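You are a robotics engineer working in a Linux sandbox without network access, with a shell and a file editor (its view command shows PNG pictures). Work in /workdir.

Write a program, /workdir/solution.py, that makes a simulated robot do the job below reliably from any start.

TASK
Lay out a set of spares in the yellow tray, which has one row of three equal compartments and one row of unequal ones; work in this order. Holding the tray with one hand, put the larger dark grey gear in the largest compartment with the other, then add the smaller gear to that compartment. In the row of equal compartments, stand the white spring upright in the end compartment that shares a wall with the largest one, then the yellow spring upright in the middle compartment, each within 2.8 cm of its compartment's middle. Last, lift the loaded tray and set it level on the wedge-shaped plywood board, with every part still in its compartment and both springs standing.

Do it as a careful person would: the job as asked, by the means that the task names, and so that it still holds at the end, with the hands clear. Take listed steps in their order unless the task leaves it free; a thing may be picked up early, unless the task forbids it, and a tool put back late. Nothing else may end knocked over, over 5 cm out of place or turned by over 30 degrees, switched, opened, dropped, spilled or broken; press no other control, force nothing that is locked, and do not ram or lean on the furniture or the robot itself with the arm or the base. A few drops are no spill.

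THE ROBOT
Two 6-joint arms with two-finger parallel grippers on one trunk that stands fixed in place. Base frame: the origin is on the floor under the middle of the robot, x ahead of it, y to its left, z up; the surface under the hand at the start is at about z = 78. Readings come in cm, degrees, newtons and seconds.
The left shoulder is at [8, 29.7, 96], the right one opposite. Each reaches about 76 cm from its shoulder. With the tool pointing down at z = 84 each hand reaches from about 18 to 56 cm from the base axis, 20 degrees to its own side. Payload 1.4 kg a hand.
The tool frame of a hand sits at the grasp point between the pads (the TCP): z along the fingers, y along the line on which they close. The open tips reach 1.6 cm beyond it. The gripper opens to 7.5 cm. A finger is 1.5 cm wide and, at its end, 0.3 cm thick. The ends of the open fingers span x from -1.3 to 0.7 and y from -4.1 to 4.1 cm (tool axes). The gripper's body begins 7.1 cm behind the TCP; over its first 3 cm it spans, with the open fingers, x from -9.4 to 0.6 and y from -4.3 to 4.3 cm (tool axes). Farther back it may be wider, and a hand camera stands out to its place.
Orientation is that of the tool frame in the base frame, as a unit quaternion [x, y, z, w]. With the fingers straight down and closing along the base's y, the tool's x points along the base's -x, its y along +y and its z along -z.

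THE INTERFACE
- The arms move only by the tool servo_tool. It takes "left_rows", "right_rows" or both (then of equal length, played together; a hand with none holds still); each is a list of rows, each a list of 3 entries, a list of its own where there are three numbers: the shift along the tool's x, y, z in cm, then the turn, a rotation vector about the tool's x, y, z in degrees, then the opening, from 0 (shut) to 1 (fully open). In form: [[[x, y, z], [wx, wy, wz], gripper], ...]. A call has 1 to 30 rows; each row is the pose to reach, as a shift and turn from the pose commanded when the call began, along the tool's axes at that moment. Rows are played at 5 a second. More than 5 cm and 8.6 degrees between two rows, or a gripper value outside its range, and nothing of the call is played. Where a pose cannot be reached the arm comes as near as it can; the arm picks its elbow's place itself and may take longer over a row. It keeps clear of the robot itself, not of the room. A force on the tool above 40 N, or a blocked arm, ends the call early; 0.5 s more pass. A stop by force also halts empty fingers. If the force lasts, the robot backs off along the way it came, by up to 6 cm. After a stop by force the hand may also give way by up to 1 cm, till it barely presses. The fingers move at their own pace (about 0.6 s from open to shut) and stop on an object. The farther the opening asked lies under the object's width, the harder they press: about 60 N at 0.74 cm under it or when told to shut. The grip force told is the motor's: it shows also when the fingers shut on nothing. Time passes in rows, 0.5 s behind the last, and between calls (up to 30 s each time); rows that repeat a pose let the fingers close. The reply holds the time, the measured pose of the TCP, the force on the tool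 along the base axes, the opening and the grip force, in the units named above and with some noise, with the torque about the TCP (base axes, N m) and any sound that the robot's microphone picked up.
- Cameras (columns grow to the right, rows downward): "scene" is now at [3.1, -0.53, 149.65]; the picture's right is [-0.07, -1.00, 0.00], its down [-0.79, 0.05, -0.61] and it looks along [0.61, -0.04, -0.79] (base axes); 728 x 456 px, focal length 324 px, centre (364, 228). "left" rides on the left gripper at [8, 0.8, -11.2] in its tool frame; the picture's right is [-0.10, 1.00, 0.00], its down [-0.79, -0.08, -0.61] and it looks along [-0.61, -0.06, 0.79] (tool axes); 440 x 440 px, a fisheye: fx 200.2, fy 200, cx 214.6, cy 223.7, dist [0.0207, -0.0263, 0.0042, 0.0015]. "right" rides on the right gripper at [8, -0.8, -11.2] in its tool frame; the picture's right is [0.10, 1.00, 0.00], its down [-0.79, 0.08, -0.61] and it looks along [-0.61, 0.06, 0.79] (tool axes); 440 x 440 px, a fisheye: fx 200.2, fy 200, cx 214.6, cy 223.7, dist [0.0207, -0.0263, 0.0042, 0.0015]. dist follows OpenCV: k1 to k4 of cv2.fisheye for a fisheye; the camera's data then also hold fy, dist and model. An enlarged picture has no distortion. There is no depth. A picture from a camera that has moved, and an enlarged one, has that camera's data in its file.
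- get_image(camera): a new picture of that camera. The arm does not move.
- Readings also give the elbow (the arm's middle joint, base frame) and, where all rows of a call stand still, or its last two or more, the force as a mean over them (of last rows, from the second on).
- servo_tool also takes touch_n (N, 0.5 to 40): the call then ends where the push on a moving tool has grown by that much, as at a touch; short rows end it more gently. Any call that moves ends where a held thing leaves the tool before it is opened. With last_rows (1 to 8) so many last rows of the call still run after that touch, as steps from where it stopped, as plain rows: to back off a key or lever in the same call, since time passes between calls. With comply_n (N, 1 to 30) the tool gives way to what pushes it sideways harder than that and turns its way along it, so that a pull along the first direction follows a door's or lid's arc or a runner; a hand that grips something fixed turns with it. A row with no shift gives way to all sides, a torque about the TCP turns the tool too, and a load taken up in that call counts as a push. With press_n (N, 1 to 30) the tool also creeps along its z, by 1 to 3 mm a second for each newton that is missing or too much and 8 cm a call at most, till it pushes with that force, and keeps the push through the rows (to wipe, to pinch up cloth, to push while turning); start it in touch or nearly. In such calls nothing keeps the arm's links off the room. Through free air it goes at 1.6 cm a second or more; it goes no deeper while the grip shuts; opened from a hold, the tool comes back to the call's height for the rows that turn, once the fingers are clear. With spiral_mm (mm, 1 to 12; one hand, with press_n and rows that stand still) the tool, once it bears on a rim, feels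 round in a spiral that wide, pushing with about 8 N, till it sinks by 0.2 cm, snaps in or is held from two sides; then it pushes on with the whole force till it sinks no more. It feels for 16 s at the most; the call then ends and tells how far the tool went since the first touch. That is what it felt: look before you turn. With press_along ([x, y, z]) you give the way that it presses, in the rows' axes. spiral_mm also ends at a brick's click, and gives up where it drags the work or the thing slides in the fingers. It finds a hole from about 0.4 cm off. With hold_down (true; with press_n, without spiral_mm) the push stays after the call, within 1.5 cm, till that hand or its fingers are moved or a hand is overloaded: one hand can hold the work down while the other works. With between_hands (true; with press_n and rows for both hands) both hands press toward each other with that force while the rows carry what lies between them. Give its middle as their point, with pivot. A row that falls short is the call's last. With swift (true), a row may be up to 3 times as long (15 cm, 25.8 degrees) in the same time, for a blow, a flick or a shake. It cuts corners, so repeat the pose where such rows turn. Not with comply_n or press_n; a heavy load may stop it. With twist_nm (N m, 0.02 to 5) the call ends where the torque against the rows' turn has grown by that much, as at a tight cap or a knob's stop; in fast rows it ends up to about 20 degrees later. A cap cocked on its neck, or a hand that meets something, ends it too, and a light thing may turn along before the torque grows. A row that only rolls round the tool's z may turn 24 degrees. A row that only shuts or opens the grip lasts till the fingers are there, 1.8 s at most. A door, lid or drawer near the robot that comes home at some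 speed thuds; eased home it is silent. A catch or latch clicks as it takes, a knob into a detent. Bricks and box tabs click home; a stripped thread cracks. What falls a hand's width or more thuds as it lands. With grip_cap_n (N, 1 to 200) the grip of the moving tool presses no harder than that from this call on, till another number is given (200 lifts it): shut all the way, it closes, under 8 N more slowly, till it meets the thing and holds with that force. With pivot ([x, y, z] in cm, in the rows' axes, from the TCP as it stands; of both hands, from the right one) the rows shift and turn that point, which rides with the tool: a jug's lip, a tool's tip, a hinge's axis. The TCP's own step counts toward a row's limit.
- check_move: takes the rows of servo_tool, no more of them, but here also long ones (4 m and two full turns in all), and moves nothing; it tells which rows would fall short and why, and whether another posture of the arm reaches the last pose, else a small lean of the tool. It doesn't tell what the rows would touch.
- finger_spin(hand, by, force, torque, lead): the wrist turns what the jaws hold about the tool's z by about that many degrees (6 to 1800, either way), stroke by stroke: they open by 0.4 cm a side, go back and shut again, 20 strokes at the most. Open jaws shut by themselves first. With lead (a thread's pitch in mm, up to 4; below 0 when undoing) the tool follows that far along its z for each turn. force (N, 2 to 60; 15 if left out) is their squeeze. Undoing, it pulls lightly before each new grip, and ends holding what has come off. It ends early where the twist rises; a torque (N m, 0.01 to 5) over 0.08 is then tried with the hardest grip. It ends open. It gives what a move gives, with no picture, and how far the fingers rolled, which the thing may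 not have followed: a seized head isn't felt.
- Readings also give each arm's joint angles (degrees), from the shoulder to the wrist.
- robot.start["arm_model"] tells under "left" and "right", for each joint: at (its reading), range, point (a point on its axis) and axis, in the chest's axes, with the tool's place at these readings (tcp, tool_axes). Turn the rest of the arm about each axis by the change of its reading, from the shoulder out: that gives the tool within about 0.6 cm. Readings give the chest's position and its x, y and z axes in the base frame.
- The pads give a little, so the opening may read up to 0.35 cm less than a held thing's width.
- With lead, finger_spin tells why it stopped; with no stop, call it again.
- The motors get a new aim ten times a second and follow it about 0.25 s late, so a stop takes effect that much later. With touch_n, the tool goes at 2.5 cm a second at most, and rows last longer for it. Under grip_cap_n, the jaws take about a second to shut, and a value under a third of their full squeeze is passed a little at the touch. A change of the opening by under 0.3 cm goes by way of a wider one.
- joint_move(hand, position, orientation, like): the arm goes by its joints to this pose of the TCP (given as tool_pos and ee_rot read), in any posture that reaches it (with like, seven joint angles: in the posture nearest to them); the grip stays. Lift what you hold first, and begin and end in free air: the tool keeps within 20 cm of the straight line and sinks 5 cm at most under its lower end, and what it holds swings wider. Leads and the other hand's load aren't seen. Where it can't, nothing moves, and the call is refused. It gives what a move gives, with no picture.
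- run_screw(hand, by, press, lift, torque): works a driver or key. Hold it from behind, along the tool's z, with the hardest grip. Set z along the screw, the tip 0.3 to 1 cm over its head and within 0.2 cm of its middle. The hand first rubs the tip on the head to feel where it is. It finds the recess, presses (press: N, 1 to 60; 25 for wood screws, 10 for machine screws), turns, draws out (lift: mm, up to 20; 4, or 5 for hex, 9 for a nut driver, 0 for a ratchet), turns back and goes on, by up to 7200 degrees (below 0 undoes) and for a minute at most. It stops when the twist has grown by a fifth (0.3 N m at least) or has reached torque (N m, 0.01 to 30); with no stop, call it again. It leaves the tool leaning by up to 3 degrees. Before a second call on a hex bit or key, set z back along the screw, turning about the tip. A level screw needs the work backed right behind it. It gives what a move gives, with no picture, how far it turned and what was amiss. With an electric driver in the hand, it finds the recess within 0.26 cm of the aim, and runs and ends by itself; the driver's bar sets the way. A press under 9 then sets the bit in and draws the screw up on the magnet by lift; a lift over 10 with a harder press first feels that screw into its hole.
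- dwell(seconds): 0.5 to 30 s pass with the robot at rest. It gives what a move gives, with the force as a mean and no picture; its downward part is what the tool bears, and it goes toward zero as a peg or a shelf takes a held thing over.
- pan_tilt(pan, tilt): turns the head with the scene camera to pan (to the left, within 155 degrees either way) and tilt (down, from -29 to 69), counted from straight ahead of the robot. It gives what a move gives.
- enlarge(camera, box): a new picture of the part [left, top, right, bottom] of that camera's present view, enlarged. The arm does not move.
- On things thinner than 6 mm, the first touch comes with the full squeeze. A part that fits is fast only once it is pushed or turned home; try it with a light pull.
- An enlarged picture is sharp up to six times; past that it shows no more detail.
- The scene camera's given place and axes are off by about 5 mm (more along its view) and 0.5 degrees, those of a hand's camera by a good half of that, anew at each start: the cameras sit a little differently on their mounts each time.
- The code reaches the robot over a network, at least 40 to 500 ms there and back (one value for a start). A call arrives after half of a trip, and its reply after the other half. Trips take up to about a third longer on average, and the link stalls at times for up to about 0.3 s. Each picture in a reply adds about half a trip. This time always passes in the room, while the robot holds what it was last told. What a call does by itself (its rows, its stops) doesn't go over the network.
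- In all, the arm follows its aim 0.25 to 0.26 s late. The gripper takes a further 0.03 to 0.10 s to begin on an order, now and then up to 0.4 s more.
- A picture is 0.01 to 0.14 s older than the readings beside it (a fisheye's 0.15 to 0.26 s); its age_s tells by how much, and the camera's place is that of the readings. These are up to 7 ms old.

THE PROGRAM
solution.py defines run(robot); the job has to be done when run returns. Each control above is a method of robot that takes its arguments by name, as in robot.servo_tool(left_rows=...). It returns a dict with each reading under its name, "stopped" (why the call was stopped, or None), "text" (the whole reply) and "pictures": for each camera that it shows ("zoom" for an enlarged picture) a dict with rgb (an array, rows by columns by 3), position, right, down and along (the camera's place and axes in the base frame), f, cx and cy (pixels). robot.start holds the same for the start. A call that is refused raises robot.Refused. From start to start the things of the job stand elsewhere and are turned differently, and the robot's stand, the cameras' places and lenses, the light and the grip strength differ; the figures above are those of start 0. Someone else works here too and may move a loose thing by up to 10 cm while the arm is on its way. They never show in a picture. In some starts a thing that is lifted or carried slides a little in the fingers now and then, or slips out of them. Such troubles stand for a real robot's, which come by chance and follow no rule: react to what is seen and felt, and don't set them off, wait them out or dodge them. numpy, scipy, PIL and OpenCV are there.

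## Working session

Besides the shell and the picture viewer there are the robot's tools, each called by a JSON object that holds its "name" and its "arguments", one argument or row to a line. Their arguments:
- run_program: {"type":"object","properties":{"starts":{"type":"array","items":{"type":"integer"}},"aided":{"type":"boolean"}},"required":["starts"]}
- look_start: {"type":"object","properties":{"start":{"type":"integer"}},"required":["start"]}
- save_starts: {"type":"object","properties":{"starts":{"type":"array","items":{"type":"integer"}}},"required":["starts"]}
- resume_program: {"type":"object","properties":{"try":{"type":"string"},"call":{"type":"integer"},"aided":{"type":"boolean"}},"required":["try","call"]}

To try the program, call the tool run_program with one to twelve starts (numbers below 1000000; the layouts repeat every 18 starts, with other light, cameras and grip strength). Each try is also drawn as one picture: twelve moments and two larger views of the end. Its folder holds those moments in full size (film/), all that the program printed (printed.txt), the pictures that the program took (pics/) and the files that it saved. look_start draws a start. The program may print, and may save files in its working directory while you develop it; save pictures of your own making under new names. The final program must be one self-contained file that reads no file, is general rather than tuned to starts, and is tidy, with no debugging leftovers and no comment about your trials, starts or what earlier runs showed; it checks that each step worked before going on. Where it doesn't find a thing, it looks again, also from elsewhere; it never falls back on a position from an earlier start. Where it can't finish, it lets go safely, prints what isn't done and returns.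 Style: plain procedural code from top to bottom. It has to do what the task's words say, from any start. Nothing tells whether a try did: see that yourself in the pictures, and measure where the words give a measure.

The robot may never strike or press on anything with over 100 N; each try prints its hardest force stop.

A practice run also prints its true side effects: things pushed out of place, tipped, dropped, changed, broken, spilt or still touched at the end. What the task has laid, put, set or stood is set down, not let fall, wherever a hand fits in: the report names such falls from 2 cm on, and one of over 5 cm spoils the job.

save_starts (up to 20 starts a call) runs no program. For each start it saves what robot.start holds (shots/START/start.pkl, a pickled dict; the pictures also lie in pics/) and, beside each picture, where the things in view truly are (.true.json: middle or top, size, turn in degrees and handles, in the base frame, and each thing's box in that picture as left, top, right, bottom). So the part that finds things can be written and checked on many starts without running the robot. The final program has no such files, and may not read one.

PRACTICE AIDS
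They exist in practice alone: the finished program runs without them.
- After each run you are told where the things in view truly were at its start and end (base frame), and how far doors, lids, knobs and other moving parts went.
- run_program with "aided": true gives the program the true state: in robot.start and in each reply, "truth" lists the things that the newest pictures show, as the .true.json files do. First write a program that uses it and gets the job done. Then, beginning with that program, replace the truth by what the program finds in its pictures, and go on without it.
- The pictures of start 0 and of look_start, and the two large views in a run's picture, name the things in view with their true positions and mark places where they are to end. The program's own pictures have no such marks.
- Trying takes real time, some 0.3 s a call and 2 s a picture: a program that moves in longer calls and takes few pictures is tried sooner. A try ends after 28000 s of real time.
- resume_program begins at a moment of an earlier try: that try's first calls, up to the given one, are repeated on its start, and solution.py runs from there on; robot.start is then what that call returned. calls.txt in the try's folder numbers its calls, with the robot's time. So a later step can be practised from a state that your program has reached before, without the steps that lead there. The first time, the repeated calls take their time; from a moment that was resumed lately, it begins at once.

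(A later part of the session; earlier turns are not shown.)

View /workdir/v/m0.png

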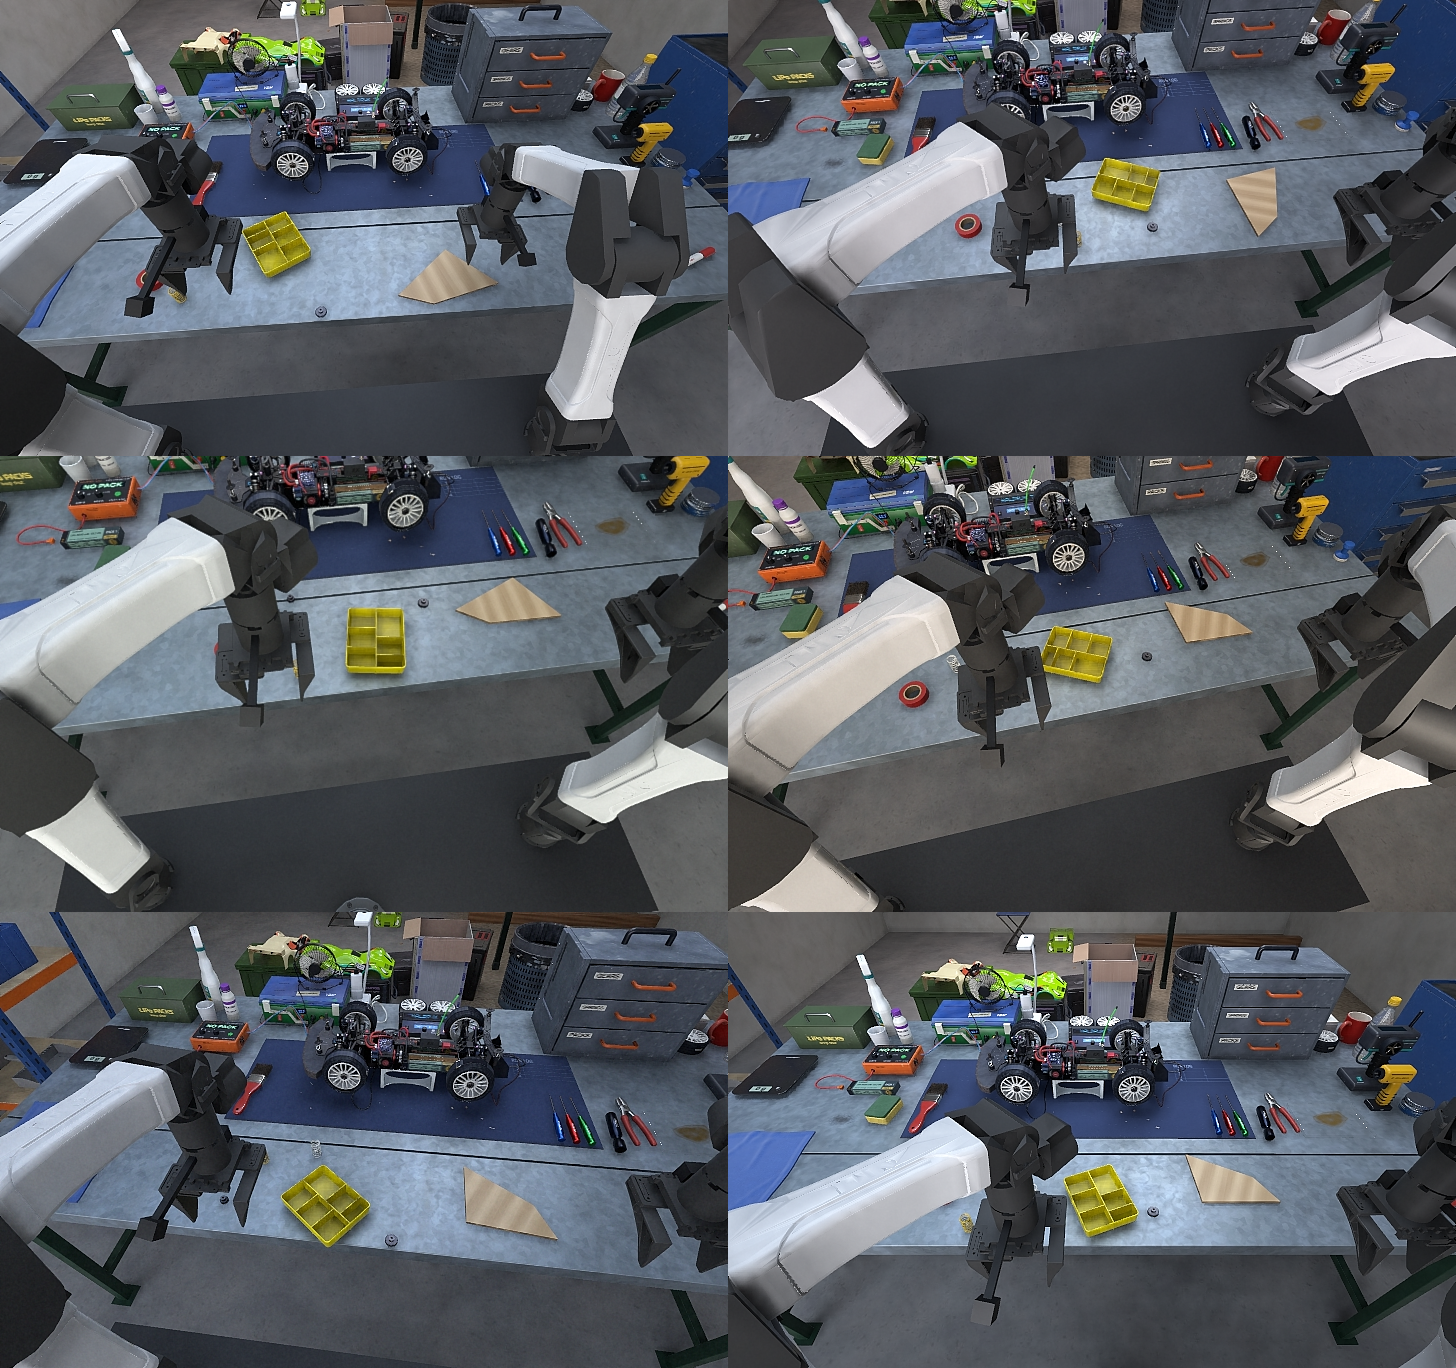

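View /workdir/v/m1.png

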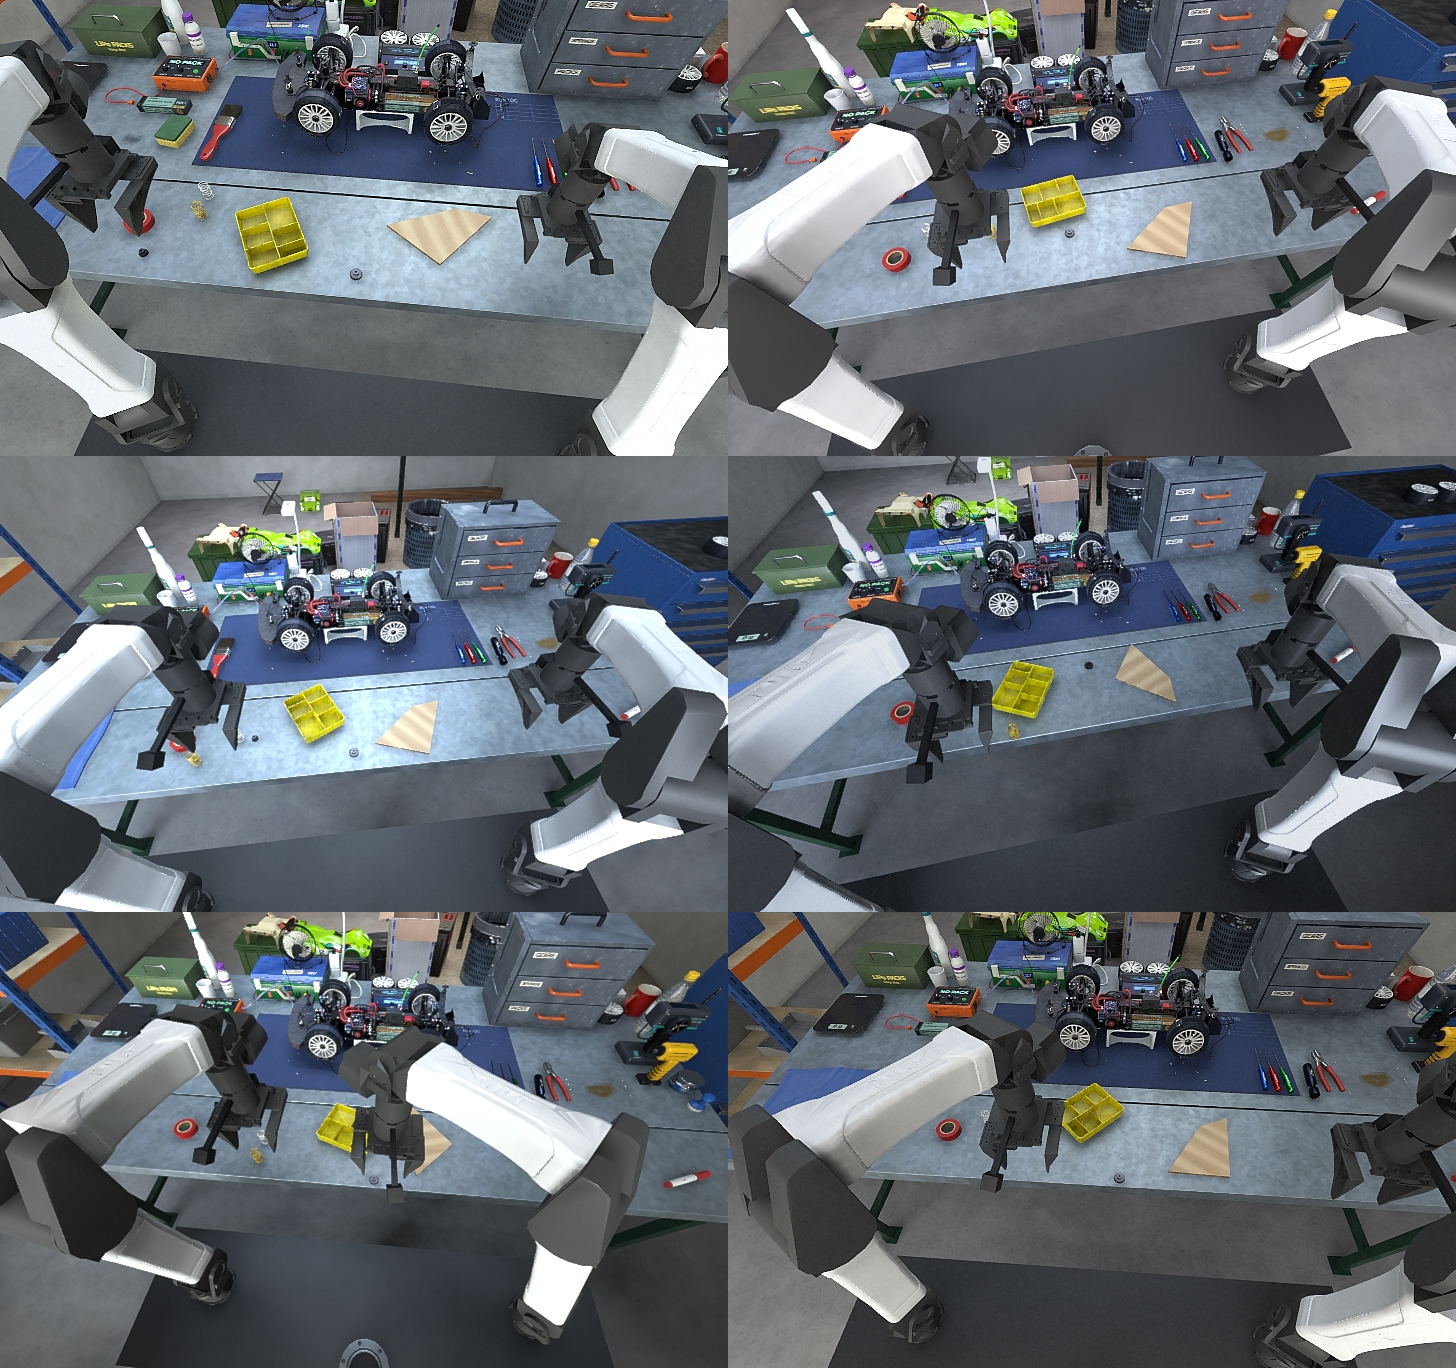

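```bash
cd /workdir; cat > solution.py <<'E'
import numpy as np, pickle, time
def show(n, r):
    print('-----', n); print(r['text']); print([k for k in r if k not in ('text',)], {c:(p['rgb'].shape, p['f'], p['cx'], p['cy']) for c,p in r.get('pictures',{}).items()})
def run(robot):
    print([a for a in dir(robot) if not a.startswith('_')])
    print(robot.start.get('truth'))
    r=robot.pan_tilt(pan=0,tilt=55); show('pan',r)
    r=robot.joint_move(hand='left',position=[22,52,100],orientation=[0,1,0,0]); show('jm',r)
    r=robot.get_image(camera='scene'); show('img',r)
    r=robot.enlarge(camera='scene',box=[250,190,370,270]); show('enl',r)
    print(r['pictures'])
    r=robot.enlarge(camera='scene',box=[150,180,290,300]); show('enl',r)
    r=robot.enlarge(camera='scene',box=[300,220,540,330]); show('enl',r)
    r=robot.enlarge(camera='right',box=[110,110,330,330]); show('enl',r)
    r=robot.check_move(right_rows=[[[0,30,0],[0,0,90],1],[[-40,30,0],[0,0,90],1]]); show('chk',r)
    r=robot.servo_tool(right_rows=[[[0,2*i,-0.7*i],[0,0,6*i],1] for i in range(1,16)]); show('servo',r)
    r=robot.get_image(camera='scene'); show('img',r)
    r=robot.dwell(seconds=1); show('dwell',r)
E
```

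```text
(no output)
```

{"name": "run_program", "arguments": {
  "starts": [0],
  "aided": true
}}

```text
start 0: the program ran to its end; ended at 12 s after 11 calls; force stops 0; side effects: none; picture: runs/003_start0/film.png
truly, at the start (base frame, cm): pinion gear middle [34.6, 7.9, 78.7], turned 13.0 degrees; parts tray middle [54.1, 19.7, 79.5], turned -151.0 degrees; parts tray large compartment top [49.1, 20.6, 78.2], turned -151.0 degrees; pinion gear middle [56.3, 34.3, 78.7], turned -122.0 degrees; shock spring middle [50.5, 37.4, 80.2], turned 88.0 degrees; parts tray top [54.1, 19.7, 78.4], turned -151.0 degrees; shock spring middle [40.5, 41.3, 80.2], turned -156.0 degrees; plywood offcut middle [41.5, -21.8, 78.4], turned 19.0 degrees; hex driver middle [75.3, -42.0, 79.2], turned -2.0 degrees; insulating tape middle [46.0, 49.7, 78.9], turned -90.0 degrees; hex driver middle [75.0, -45.2, 79.2], turned 1.0 degrees; hex driver middle [74.7, -48.4, 79.2], turned 4.0 degrees; rear left wheel middle [77.2, -17.6, 88.0], turned -90.0 degrees; rear left tyre warmer middle [77.2, -17.6, 87.9], turned -90.0 degrees; wheel wrench middle [71.0, -56.0, 79.3], turned -6.0 degrees
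truly, at the end (base frame, cm): pinion gear middle [34.6, 7.9, 78.7], turned 13.0 degrees; parts tray middle [54.1, 19.7, 79.5], turned -151.0 degrees; parts tray large compartment top [49.1, 20.6, 78.2], turned -151.0 degrees; pinion gear middle [56.3, 34.3, 78.7], turned -122.0 degrees; shock spring middle [50.5, 37.4, 80.2], turned 88.0 degrees; parts tray top [54.1, 19.7, 78.4], turned -151.0 degrees; shock spring middle [40.5, 41.3, 80.2], turned -156.0 degrees; plywood offcut middle [41.5, -21.8, 78.4], turned 19.0 degrees; insulating tape middle [46.0, 49.7, 78.9], turned -90.0 degrees; rear left wheel nut middle [75.0, -17.6, 88.0], turned -90.0 degrees; rear left wheel middle [77.2, -17.6, 88.0], turned -90.0 degrees; rear left tyre warmer middle [77.2, -17.6, 87.9], turned -90.0 degrees; dry grass stalk middle [69.7, -24.7, 78.4], turned -112.0 degrees; front left wheel middle [77.2, 15.4, 88.0], turned -90.0 degrees; front left tyre warmer middle [77.2, 15.4, 87.9], turned -90.0 degrees; front left steering knuckle middle [78.2, 15.4, 88.2], turned to 0.0 degrees (shut -18.0, open 18.0)
truly, parts that move: rear left body pad turns from -12 (shut) to 12 (open) degrees: -0 at the start, -0 to -0 on the way, -0 at the end; front left steering knuckle turns from -18 (shut) to 18 (open) degrees: 0 at the start, 0 to 0 on the way, 0 at the end
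ight_ee_rot: [0.66, 0.751, 0.008, 0.003]
right_ft_force: [-0.5, -1.4, -1.5]
right_wrist_torque: [0.01, -0.06, 0.03]
right_gripper_width: 7.49
right_finger_force: 0.1
right_joint angles: [34.5, 32.7, 0.0, 61.4, 85.1, 90.1, 117.1]
right_elbow: [19.41, -20.79, 118.19]
right hand out of reach, approached as far as the arm can: row 15 (row 15: joint 4, 6 at its end (1 is at the shoulder); short by 2.3 cm and 6.0 degrees)
right joints allow a turn about the tool's z of: [0.0, -20.0]
chest position: [0.01, -0.02, 96.01]
chest axes: [[1.0, 0.0, 0.0], [0.0, 1.0, 0.0], [0.0, 0.0, 1.0]]
head pan, tilt: [-0.1, 54.9]
['stopped', 'time_s', 'left_tool_pos', 'left_ee_rot', 'left_ft_force', 'left_wrist_torque', 'left_gripper_width', 'left_finger_force', 'left_joint angles', 'left_elbow', 'right_tool_pos', 'right_ee_rot', 'right_ft_force', 'right_wrist_torque', 'right_gripper_width', 'right_finger_force', 'right_joint angles', 'right_elbow', 'right hand out of reach, approached as far as the arm can', "right joints allow a turn about the tool's z of", 'chest position', 'chest axes', 'head pan, tilt', 'truth', 'pictures'] {}
----- img
taken
['stopped', 'taken', 'truth', 'pictures'] {'scene': ((456, 728, 3), 323.7, 364.0, 228.0)}
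----- dwell
time_s: 11.5
left_tool_pos: [21.91, 51.97, 100.06]
left_ee_rot: [0.0, 1.0, 0.006, -0.001]
left_ft_force: [-1.2, -3.4, -1.3]
left_mean force: [-1.97, -2.29, -1.73]
left_wrist_torque: [0.09, -0.02, 0.05]
left_gripper_width: 7.49
left_finger_force: 0.1
left_joint angles: [-46.9, 5.6, 0.0, 94.0, 79.9, 90.6, -46.9]
left_elbow: [9.1, 33.42, 122.28]
right_tool_pos: [39.64, -2.17, 98.49]
right_ee_rot: [0.66, 0.751, 0.007, 0.003]
right_ft_force: [-2.9, -1.2, -2.4]
right_mean force: [-2.96, -2.53, -1.52]
right_wrist_torque: [0.01, 0.01, 0.04]
right_gripper_width: 7.49
right_finger_force: 0.0
right_joint angles: [34.5, 32.7, 0.0, 61.3, 85.1, 90.1, 117.1]
right_elbow: [19.41, -20.79, 118.19]
chest position: [0.01, -0.02, 96.01]
chest axes: [[1.0, 0.0, 0.0], [0.0, 1.0, 0.0], [0.0, 0.0, 1.0]]
head pan, tilt: [-0.1, 54.9]
['stopped', 'time_s', 'left_tool_pos', 'left_ee_rot', 'left_ft_force', 'left_mean force', 'left_wrist_torque', 'left_gripper_width', 'left_finger_force', 'left_joint angles', 'left_elbow', 'right_tool_pos', 'right_ee_rot', 'right_ft_force', 'right_mean force', 'right_wrist_torque', 'right_gripper_width', 'right_finger_force', 'right_joint angles', 'right_elbow', 'chest position', 'chest axes', 'head pan, tilt', 'truth', 'pictures'] {}
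```

```bash
cd /workdir/runs/003_start0; ls . pics film; cat calls.txt; cut -c1-260 printed.txt | grep -v -E "^(left|right)_(elbow|wrist|finger|gripper|ft)|^chest|^\['stopped', 'time|^head" | grep -v -E "^\s+(\[|\.\.\.)|^$" | head -90; cat pics/*zoom.json; python3 -c "
from PIL import Image; import glob
for f in sorted(glob.glob('pics/*.png')+glob.glob('film/*')+['film.png']): print(f, Image.open(f).size)"
```

```text
.:
calls.txt
film
film.png
pics
printed.txt
solution.py

film:
00_0s.png
01_0s.png
02_3s.png
03_3s.png
04_3s.png
05_9s.png
06_9s.png
07_10s.png
08_10s.png
09_10s.png
10_12s.png
11_12s.png

pics:
000_left.json
000_left.png
000_right.json
000_right.png
000_scene.json
000_scene.png
003_scene.json
003_scene.png
004_zoom.json
004_zoom.png
005_zoom.json
005_zoom.png
006_zoom.json
006_zoom.png
007_zoom.json
007_zoom.png
011_scene.json
011_scene.png
1 1.2 s pan_tilt
2 2.9 s joint_move
3 3.2 s get_image
4 3.7 s enlarge
5 4.1 s enlarge
6 4.5 s enlarge
7 5.0 s enlarge
8 5.4 s check_move
9 9.3 s servo_tool
10 9.6 s get_image
11 11.5 s dwell
['Refused', 'start']
[{'name': 'pinion gear', 'centre': [34.6, 7.9, 78.7], 'size': [2.7, 2.6, 1.5], 'yaw': 13.0, 'tilt': 0, 'foot_top_z': [78.0, 79.5]}, {'name': 'parts tray', 'centre': [54.1, 19.7, 79.5], 'size': [16.0, 12.8, 3.1], 'yaw': -151.0, 'tilt': 0, 'foot_top_z': [78.0, 8
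----- pan
time_s: 1.2
left_tool_pos: [30.55, 25.13, 100.21]
left_ee_rot: [0.001, 1.0, 0.003, 0.001]
left_joint angles: [9.8, 4.8, 0.0, 94.5, 80.6, 90.4, 9.7]
right_tool_pos: [39.87, -29.87, 88.49]
right_ee_rot: [-0.005, 1.0, -0.001, 0.004]
right_joint angles: [0.3, 26.7, 0.0, 93.2, 59.6, 90.1, -0.4]
----- jm
time_s: 2.9
left_tool_pos: [21.89, 51.93, 100.01]
left_ee_rot: [0.0, 1.0, 0.006, -0.001]
left_joint angles: [-46.9, 5.5, 0.0, 94.2, 79.8, 90.6, -46.9]
right_tool_pos: [39.87, -29.87, 88.5]
right_ee_rot: [-0.005, 1.0, -0.001, 0.004]
right_joint angles: [0.3, 26.7, 0.0, 93.2, 59.6, 90.1, -0.3]
----- img
taken
['stopped', 'taken', 'truth', 'pictures'] {'scene': ((456, 728, 3), 323.7, 364.0, 228.0)}
----- enl
5.70 times; it has an f, cx and cy of its own
['stopped', '5.70 times; it has an f, cx and cy of its own', 'truth', 'pictures'] {'zoom': ((456, 728, 3), 1845.1, 671.8, 216.6)}
{'zoom': {'position': array([ 2.8200e+00, -1.0000e-02,  1.4928e+02]), 'right': array([-0.0013, -1.    ,  0.    ]), 'down': array([-0.8181,  0.0011, -0.575 ]), 'along': array([ 5.750e-01, -8.000e-04, -8.181e-01]), 'f': 1845.1, 'cx': 671.8, 'cy': 216.6, 'age_s':
----- enl
3.80 times; it has an f, cx and cy of its own
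['stopped', '3.80 times; it has an f, cx and cy of its own', 'truth', 'pictures'] {'zoom': ((456, 728, 3), 1230.1, 911.2, 182.4)}
----- enl
3.03 times; it has an f, cx and cy of its own
['stopped', '3.03 times; it has an f, cx and cy of its own', 'truth', 'pictures'] {'zoom': ((456, 728, 3), 981.9, 194.1, 85.4)}
----- enl
1.57 times; it has an f, cx and cy of its own
['stopped', '1.57 times; it has an f, cx and cy of its own', 'truth', 'pictures'] {'zoom': ((440, 440, 3), 313.4, 206.0, 229.4)}
----- chk
right hand would fall short: row 1, 2 (row 1: joint 6 at its end (1 is at the shoulder); short by 2.2 cm and 6.0 degrees; no clear posture reaches the last pose from here)
['stopped', 'right hand would fall short', 'truth', 'pictures'] {}
----- servo
time_s: 9.3
left_tool_pos: [21.91, 51.96, 100.05]
left_ee_rot: [0.0, 1.0, 0.006, -0.002]
left_joint angles: [-46.9, 5.6, 0.0, 94.0, 79.9, 90.6, -46.9]
right_tool_pos: [39.66, -2.16, 98.49]
right_ee_rot: [0.66, 0.751, 0.008, 0.003]
right_joint angles: [34.5, 32.7, 0.0, 61.4, 85.1, 90.1, 117.1]
right hand out of reach, approached as far as the arm can: row 15 (row 15: joint 4, 6 at its end (1 is at the shoulder); short by 2.3 cm and 6.0 degrees)
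right joints allow a turn about the tool's z of: [0.0, -20.0]
----- img
taken
['stopped', 'taken', 'truth', 'pictures'] {'scene': ((456, 728, 3), 323.7, 364.0, 228.0)}
----- dwell
time_s: 11.5
left_tool_pos: [21.91, 51.97, 100.06]
left_ee_rot: [0.0, 1.0, 0.006, -0.001]
left_mean force: [-1.97, -2.29, -1.73]
left_joint angles: [-46.9, 5.6, 0.0, 94.0, 79.9, 90.6, -46.9]
right_tool_pos: [39.64, -2.17, 98.49]
right_ee_rot: [0.66, 0.751, 0.007, 0.003]
right_mean force: [-2.96, -2.53, -1.52]
right_joint angles: [34.5, 32.7, 0.0, 61.3, 85.1, 90.1, 117.1]
{"position": [2.82, -0.01, 149.28], "right": [-0.0013, -1.0, 0.0], "down": [-0.8181, 0.0011, -0.575], "along": [0.575, -0.0008, -0.8181], "f": 1845.1, "cx": 671.8, "cy": 216.6, "age_s": 0.024}{"position": [2.82, -0.01, 149.28], "right": [-0.0013, -1.0, 0.0], "down": [-0.8181, 0.0011, -0.575], "along": [0.575, -0.0008, -0.8181], "f": 1230.1, "cx": 911.2, "cy": 182.4, "age_s": 0.044}{"position": [2.82, -0.01, 149.28], "right": [-0.0013, -1.0, 0.0], "down": [-0.8181, 0.0011, -0.575], "along": [0.575, -0.0008, -0.8181], "f": 981.9, "cx": 194.1, "cy": 85.4, "age_s": 0.027}{"position": [31.74, -30.72, 99.72], "right": [-0.1085, 0.9941, -0.0022], "down": [0.7815, 0.0867, 0.6179], "along": [0.6144, 0.0654, -0.7863], "f": 313.4, "cx": 206.0, "cy": 229.4, "age_s": 0.25}film.png (1280, 1000)
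film/00_0s.png (640, 400)
film/01_0s.png (640, 400)
film/02_3s.png (640, 400)
film/03_3s.png (640, 400)
film/04_3s.png (640, 400)
film/05_9s.png (640, 400)
film/06_9s.png (640, 400)
film/07_10s.png (640, 400)
film/08_10s.png (640, 400)
film/09_10s.png (640, 400)
film/10_12s.png (640, 400)
film/11_12s.png (640, 400)
pics/000_left.png (440, 440)
pics/000_right.png (440, 440)
pics/000_scene.png (728, 456)
pics/003_scene.png (728, 456)
pics/004_zoom.png (728, 456)
pics/005_zoom.png (728, 456)
pics/006_zoom.png (728, 456)
pics/007_zoom.png (440, 440)
pics/011_scene.png (728, 456)
```

View /workdir/runs/003_start0/film.png

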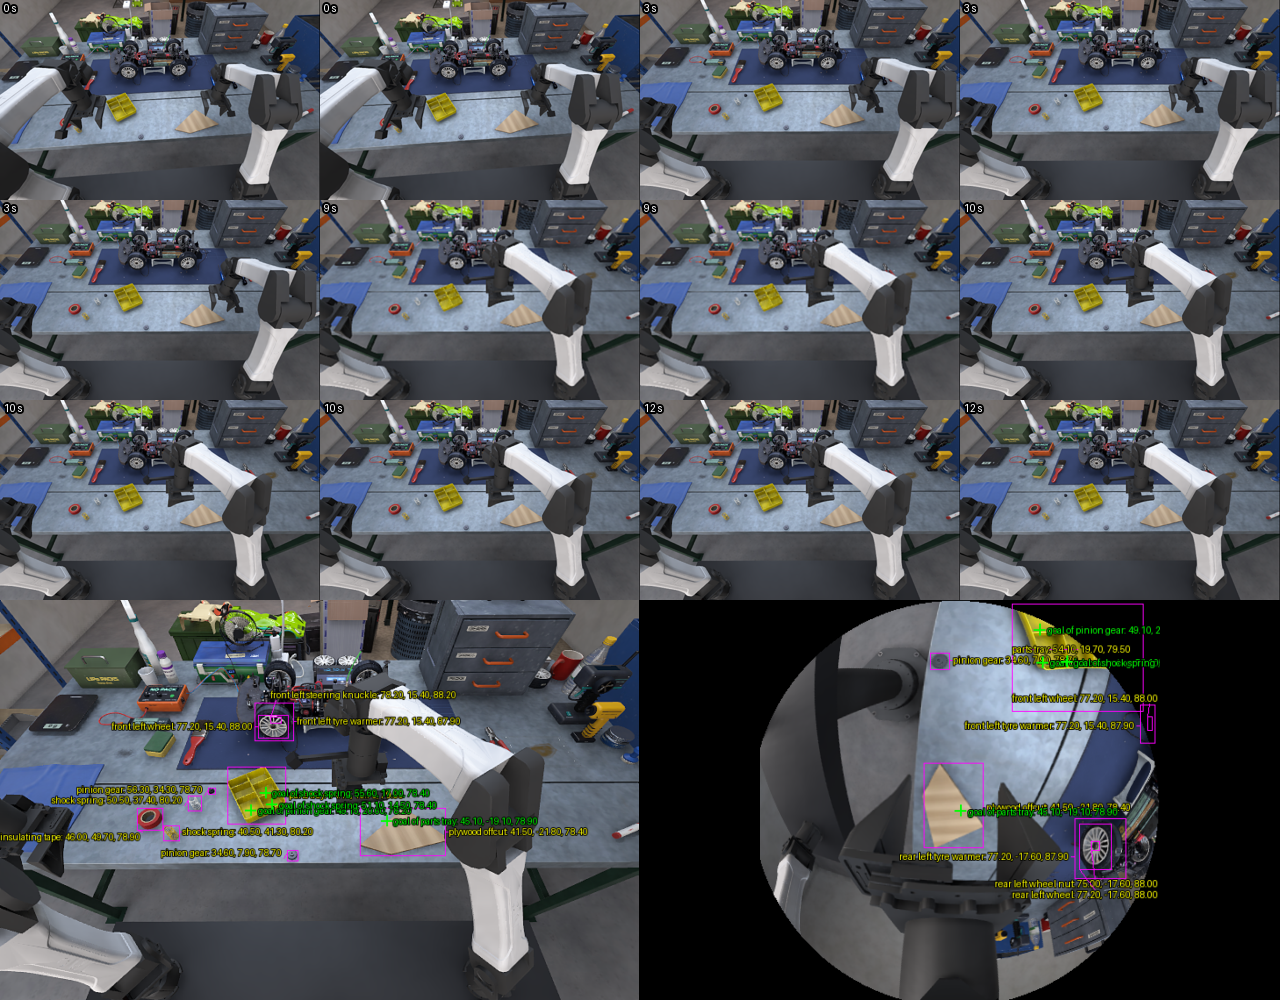

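```bash
cd /workdir; cat > mont.py <<'E'
import sys
from PIL import Image, ImageDraw
def mont(files,out,cols=2,scale=1.0):
    ims=[Image.open(f).convert('RGB') if isinstance(f,str) else Image.fromarray(f) for f in files]
    ims=[i.resize((int(i.width*scale),int(i.height*scale)),Image.LANCZOS) for i in ims]
    rows=[ims[i:i+cols] for i in range(0,len(ims),cols)]
    W=max(sum(i.width for i in r) for r in rows);H=sum(max(i.height for i in r) for r in rows)
    M=Image.new('RGB',(W,H));y=0;k=0
    for r in rows:
        x=0
        for i in r:
            M.paste(i,(x,y))
            if isinstance(files[k],str): ImageDraw.Draw(M).text((x+2,y+2),files[k].split('/')[-1][:-4],fill=(255,0,255))
            x+=i.width;k+=1
        y+=max(i.height for i in r)
    M.save(out)
if __name__=='__main__':
    mont(sys.argv[4:],sys.argv[1],int(sys.argv[2]),float(sys.argv[3]))
E
python3 mont.py v/a.png 2 1 runs/003_start0/pics/00[4-7]_zoom.png
```

```text
(no output)
```

View /workdir/v/a.png

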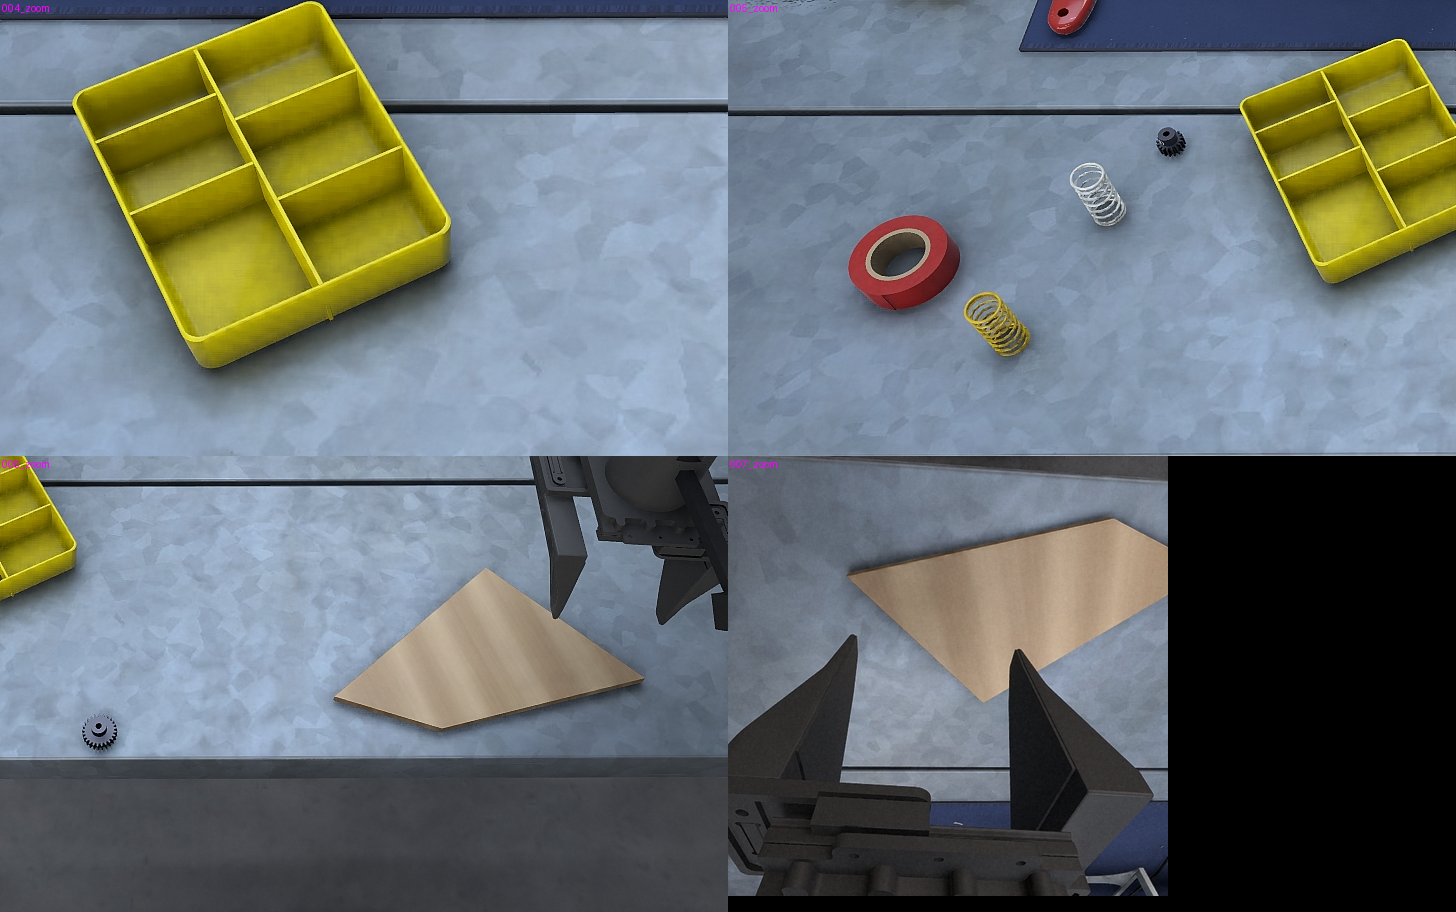

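```bash
cd /workdir; cat > util.py <<'E'
import json, numpy as np, cv2, pickle
from PIL import Image
def load(p):
    d=json.load(open(p+'.json'))
    d={k:(np.array(v) if isinstance(v,list) else v) for k,v in d.items()}
    d['rgb']=np.array(Image.open(p+'.png').convert('RGB'))
    return d
def save(a,p): Image.fromarray(np.clip(a,0,255).astype(np.uint8)).save(p)
E
python3 -c "
from util import *
p=load('runs/003_start0/pics/004_zoom')
R=np.array([p['right'],p['down'],p['along']])
a=np.radians(-151);c=np.array([54.1,19.7])
s=60
u,v=np.meshgrid(np.arange(-10*s,10*s)/s,np.arange(-8*s,8*s)/s)
v=-v
P=np.stack([c[0]+u*np.cos(a)-v*np.sin(a),c[1]+u*np.sin(a)+v*np.cos(a),u*0+81.1],-1)
q=(P-p['position'])@R.T
im=cv2.remap(p['rgb'],(q[...,0]/q[...,2]*p['f']+p['cx']-.5).astype('f4'),(q[...,1]/q[...,2]*p['f']+p['cy']-.5).astype('f4'),cv2.INTER_CUBIC)
for i in range(-9,10):
  for j in range(-7,8): cv2.circle(im,((i+10)*s,(j+8)*s),2 if i or j else 5,(255,0,0),-1)
save(im,'v/a.png')
"
```

```text
(no output)
```

View /workdir/v/a.png

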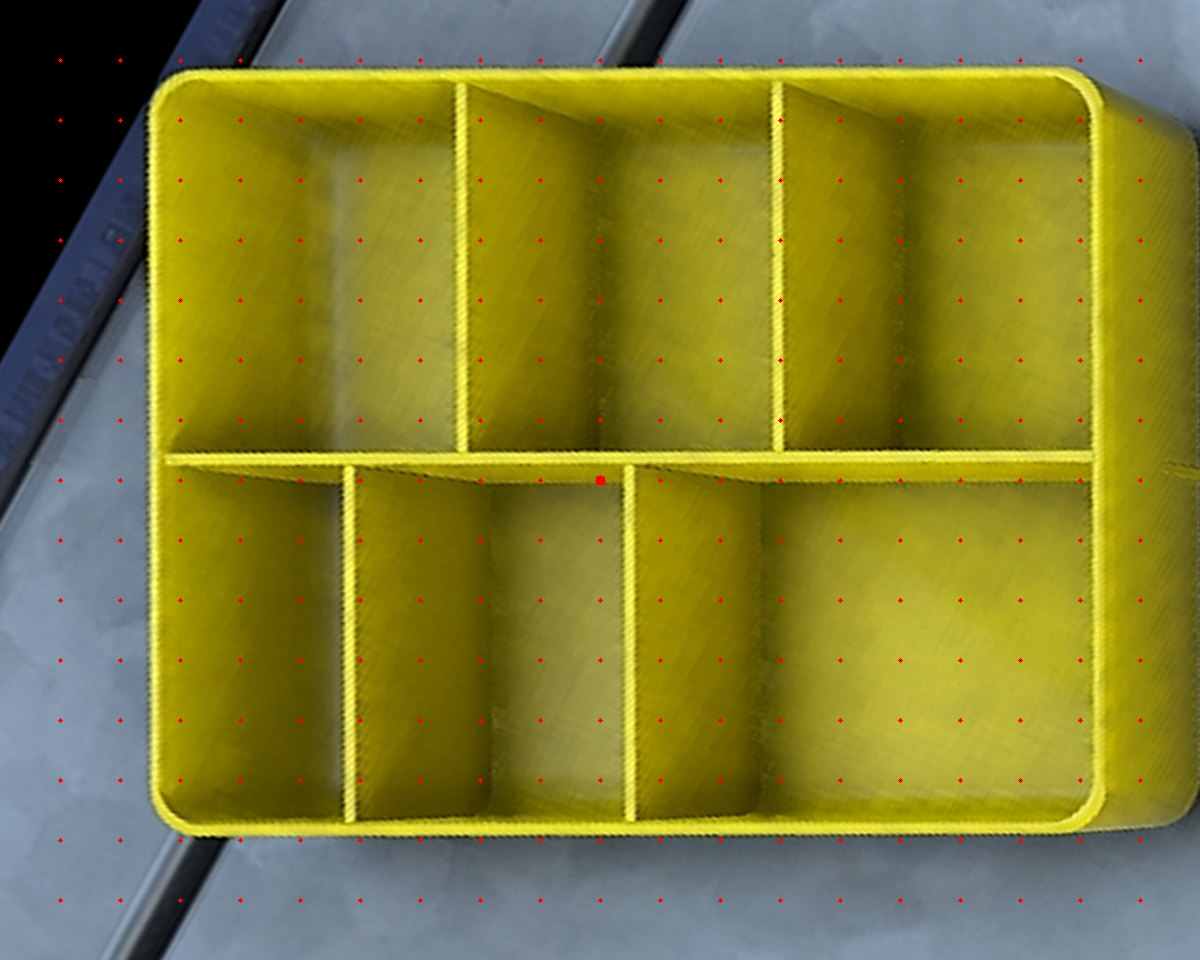

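```bash
cd /workdir; cat > solution.py <<'E'
import numpy as np, pickle, time
from scipy.spatial.transform import Rotation as Rot
def tool_rot(yaw, tilt):
    return (Rot.from_euler('z', yaw, degrees=True) * Rot.from_euler('y', 180 - tilt, degrees=True)).as_matrix()
def pose(r,h): return np.array(r[h+'_tool_pos']), Rot.from_quat(r[h+'_ee_rot']).as_matrix()
def move(robot,r,h,p,R,g,step=3,**k):
    p0,R0=pose(r,h)
    d=R0.T@(np.array(p)-p0); w=Rot.from_matrix(R0.T@R).as_rotvec(degrees=True)
    n=int(max(np.linalg.norm(d)/step,np.linalg.norm(w)/7))+1
    rows=[[(d*i/n).tolist(),(w*i/n).tolist(),g] for i in range(1,n+1)]
    r=robot.servo_tool(**{h+'_rows':rows},**k)
    p1,R1=pose(r,h)
    print(h,np.round(p,1),'err',np.round(p1-p,2),np.round(Rot.from_matrix(R1@R.T).as_rotvec(degrees=True),1),r[h+'_ft_force'],r['stopped'],[k for k in r if 'reach' in k])
    return r
def run(robot):
    log=[]
    r=robot.pan_tilt(pan=0,tilt=55)
    r=robot.joint_move(hand='left',position=[22,52,100],orientation=[0,1,0,0])
    r=robot.joint_move(hand='right',position=[22,-52,100],orientation=[0,1,0,0])
    g=robot.get_image(camera='scene'); truth=g['truth']; sc=g['pictures']['scene']
    tray=[t for t in truth if t['name']=='parts tray' and 'centre' in t][0]
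    c=np.array(tray['centre'])
    q=np.array([sc['right'],sc['down'],sc['along']])@(c-sc['position']);u,v=q[:2]/q[2]*sc['f']+[sc['cx'],sc['cy']]
    scene=[sc]
    for w in (62,130):
        scene.append(robot.enlarge(camera='scene',box=[int(u-w),int(v-w*.626),int(u+w),int(v+w*.626)])['pictures']['zoom'])
    for h,s in (('left',1),('right',-1)):
        az=np.degrees(np.arctan2(c[1]-30*s,c[0]-6))
        for dr,dt,z,yaw,tilt,gr in [(-6,0,92,0,0,1),(-6,0,86,0,0,1),(-6,3,86,0,0,1),(-6,0,86,0,0,1),(-3,0,86,0,0,1),(-6,0,86,0,0,1),(0,0,86,0,0,1),(0,0,86,0,20,1),(0,0,86,0,35,1),(0,0,86,45,20,1),(0,0,86,-45,20,1),(0,0,90,0,20,.5),(0,0,86,0,20,0)]:
            a=np.radians(az)
            p=[c[0]+dr*np.cos(a)-dt*np.sin(a),c[1]+dr*np.sin(a)+dt*np.cos(a),z]
            r=move(robot,r,h,p,tool_rot(az+yaw,tilt),gr)
            r=move(robot,r,h,p,tool_rot(az+yaw,tilt),gr)
            z1=robot.enlarge(camera=h,box=[95,90,335,330])['pictures']['zoom']
            f1=robot.get_image(camera=h)['pictures'][h]
            log.append(dict(h=h,r={k:v for k,v in r.items() if k!='pictures'},zoom=z1,fish=f1))
        for gr in (1,0.15):
            r=move(robot,r,h,[36,8*s,100],tool_rot(-90*s,60),gr)
            r=move(robot,r,h,[36,8*s,100],Rot.from_euler('y',50,degrees=True).as_matrix()@tool_rot(-90*s,60),gr)
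            q=np.array([sc['right'],sc['down'],sc['along']])@(np.array([36,14*s,104])-sc['position']);u,v=q[:2]/q[2]*sc['f']+[sc['cx'],sc['cy']];w=120
            z1=robot.enlarge(camera='scene',box=[int(u-w),int(v-w*.626),int(u+w),int(v+w*.626)])['pictures']['zoom']
            log.append(dict(h=h,r={k:v for k,v in r.items() if k!='pictures'},side=z1))
        r=robot.joint_move(hand=h,position=[22,52*s,100],orientation=[0,1,0,0])
    pickle.dump(dict(log=log,scene=scene,truth=truth),open('log.pkl','wb'))
E
```

```text
(no output)
```

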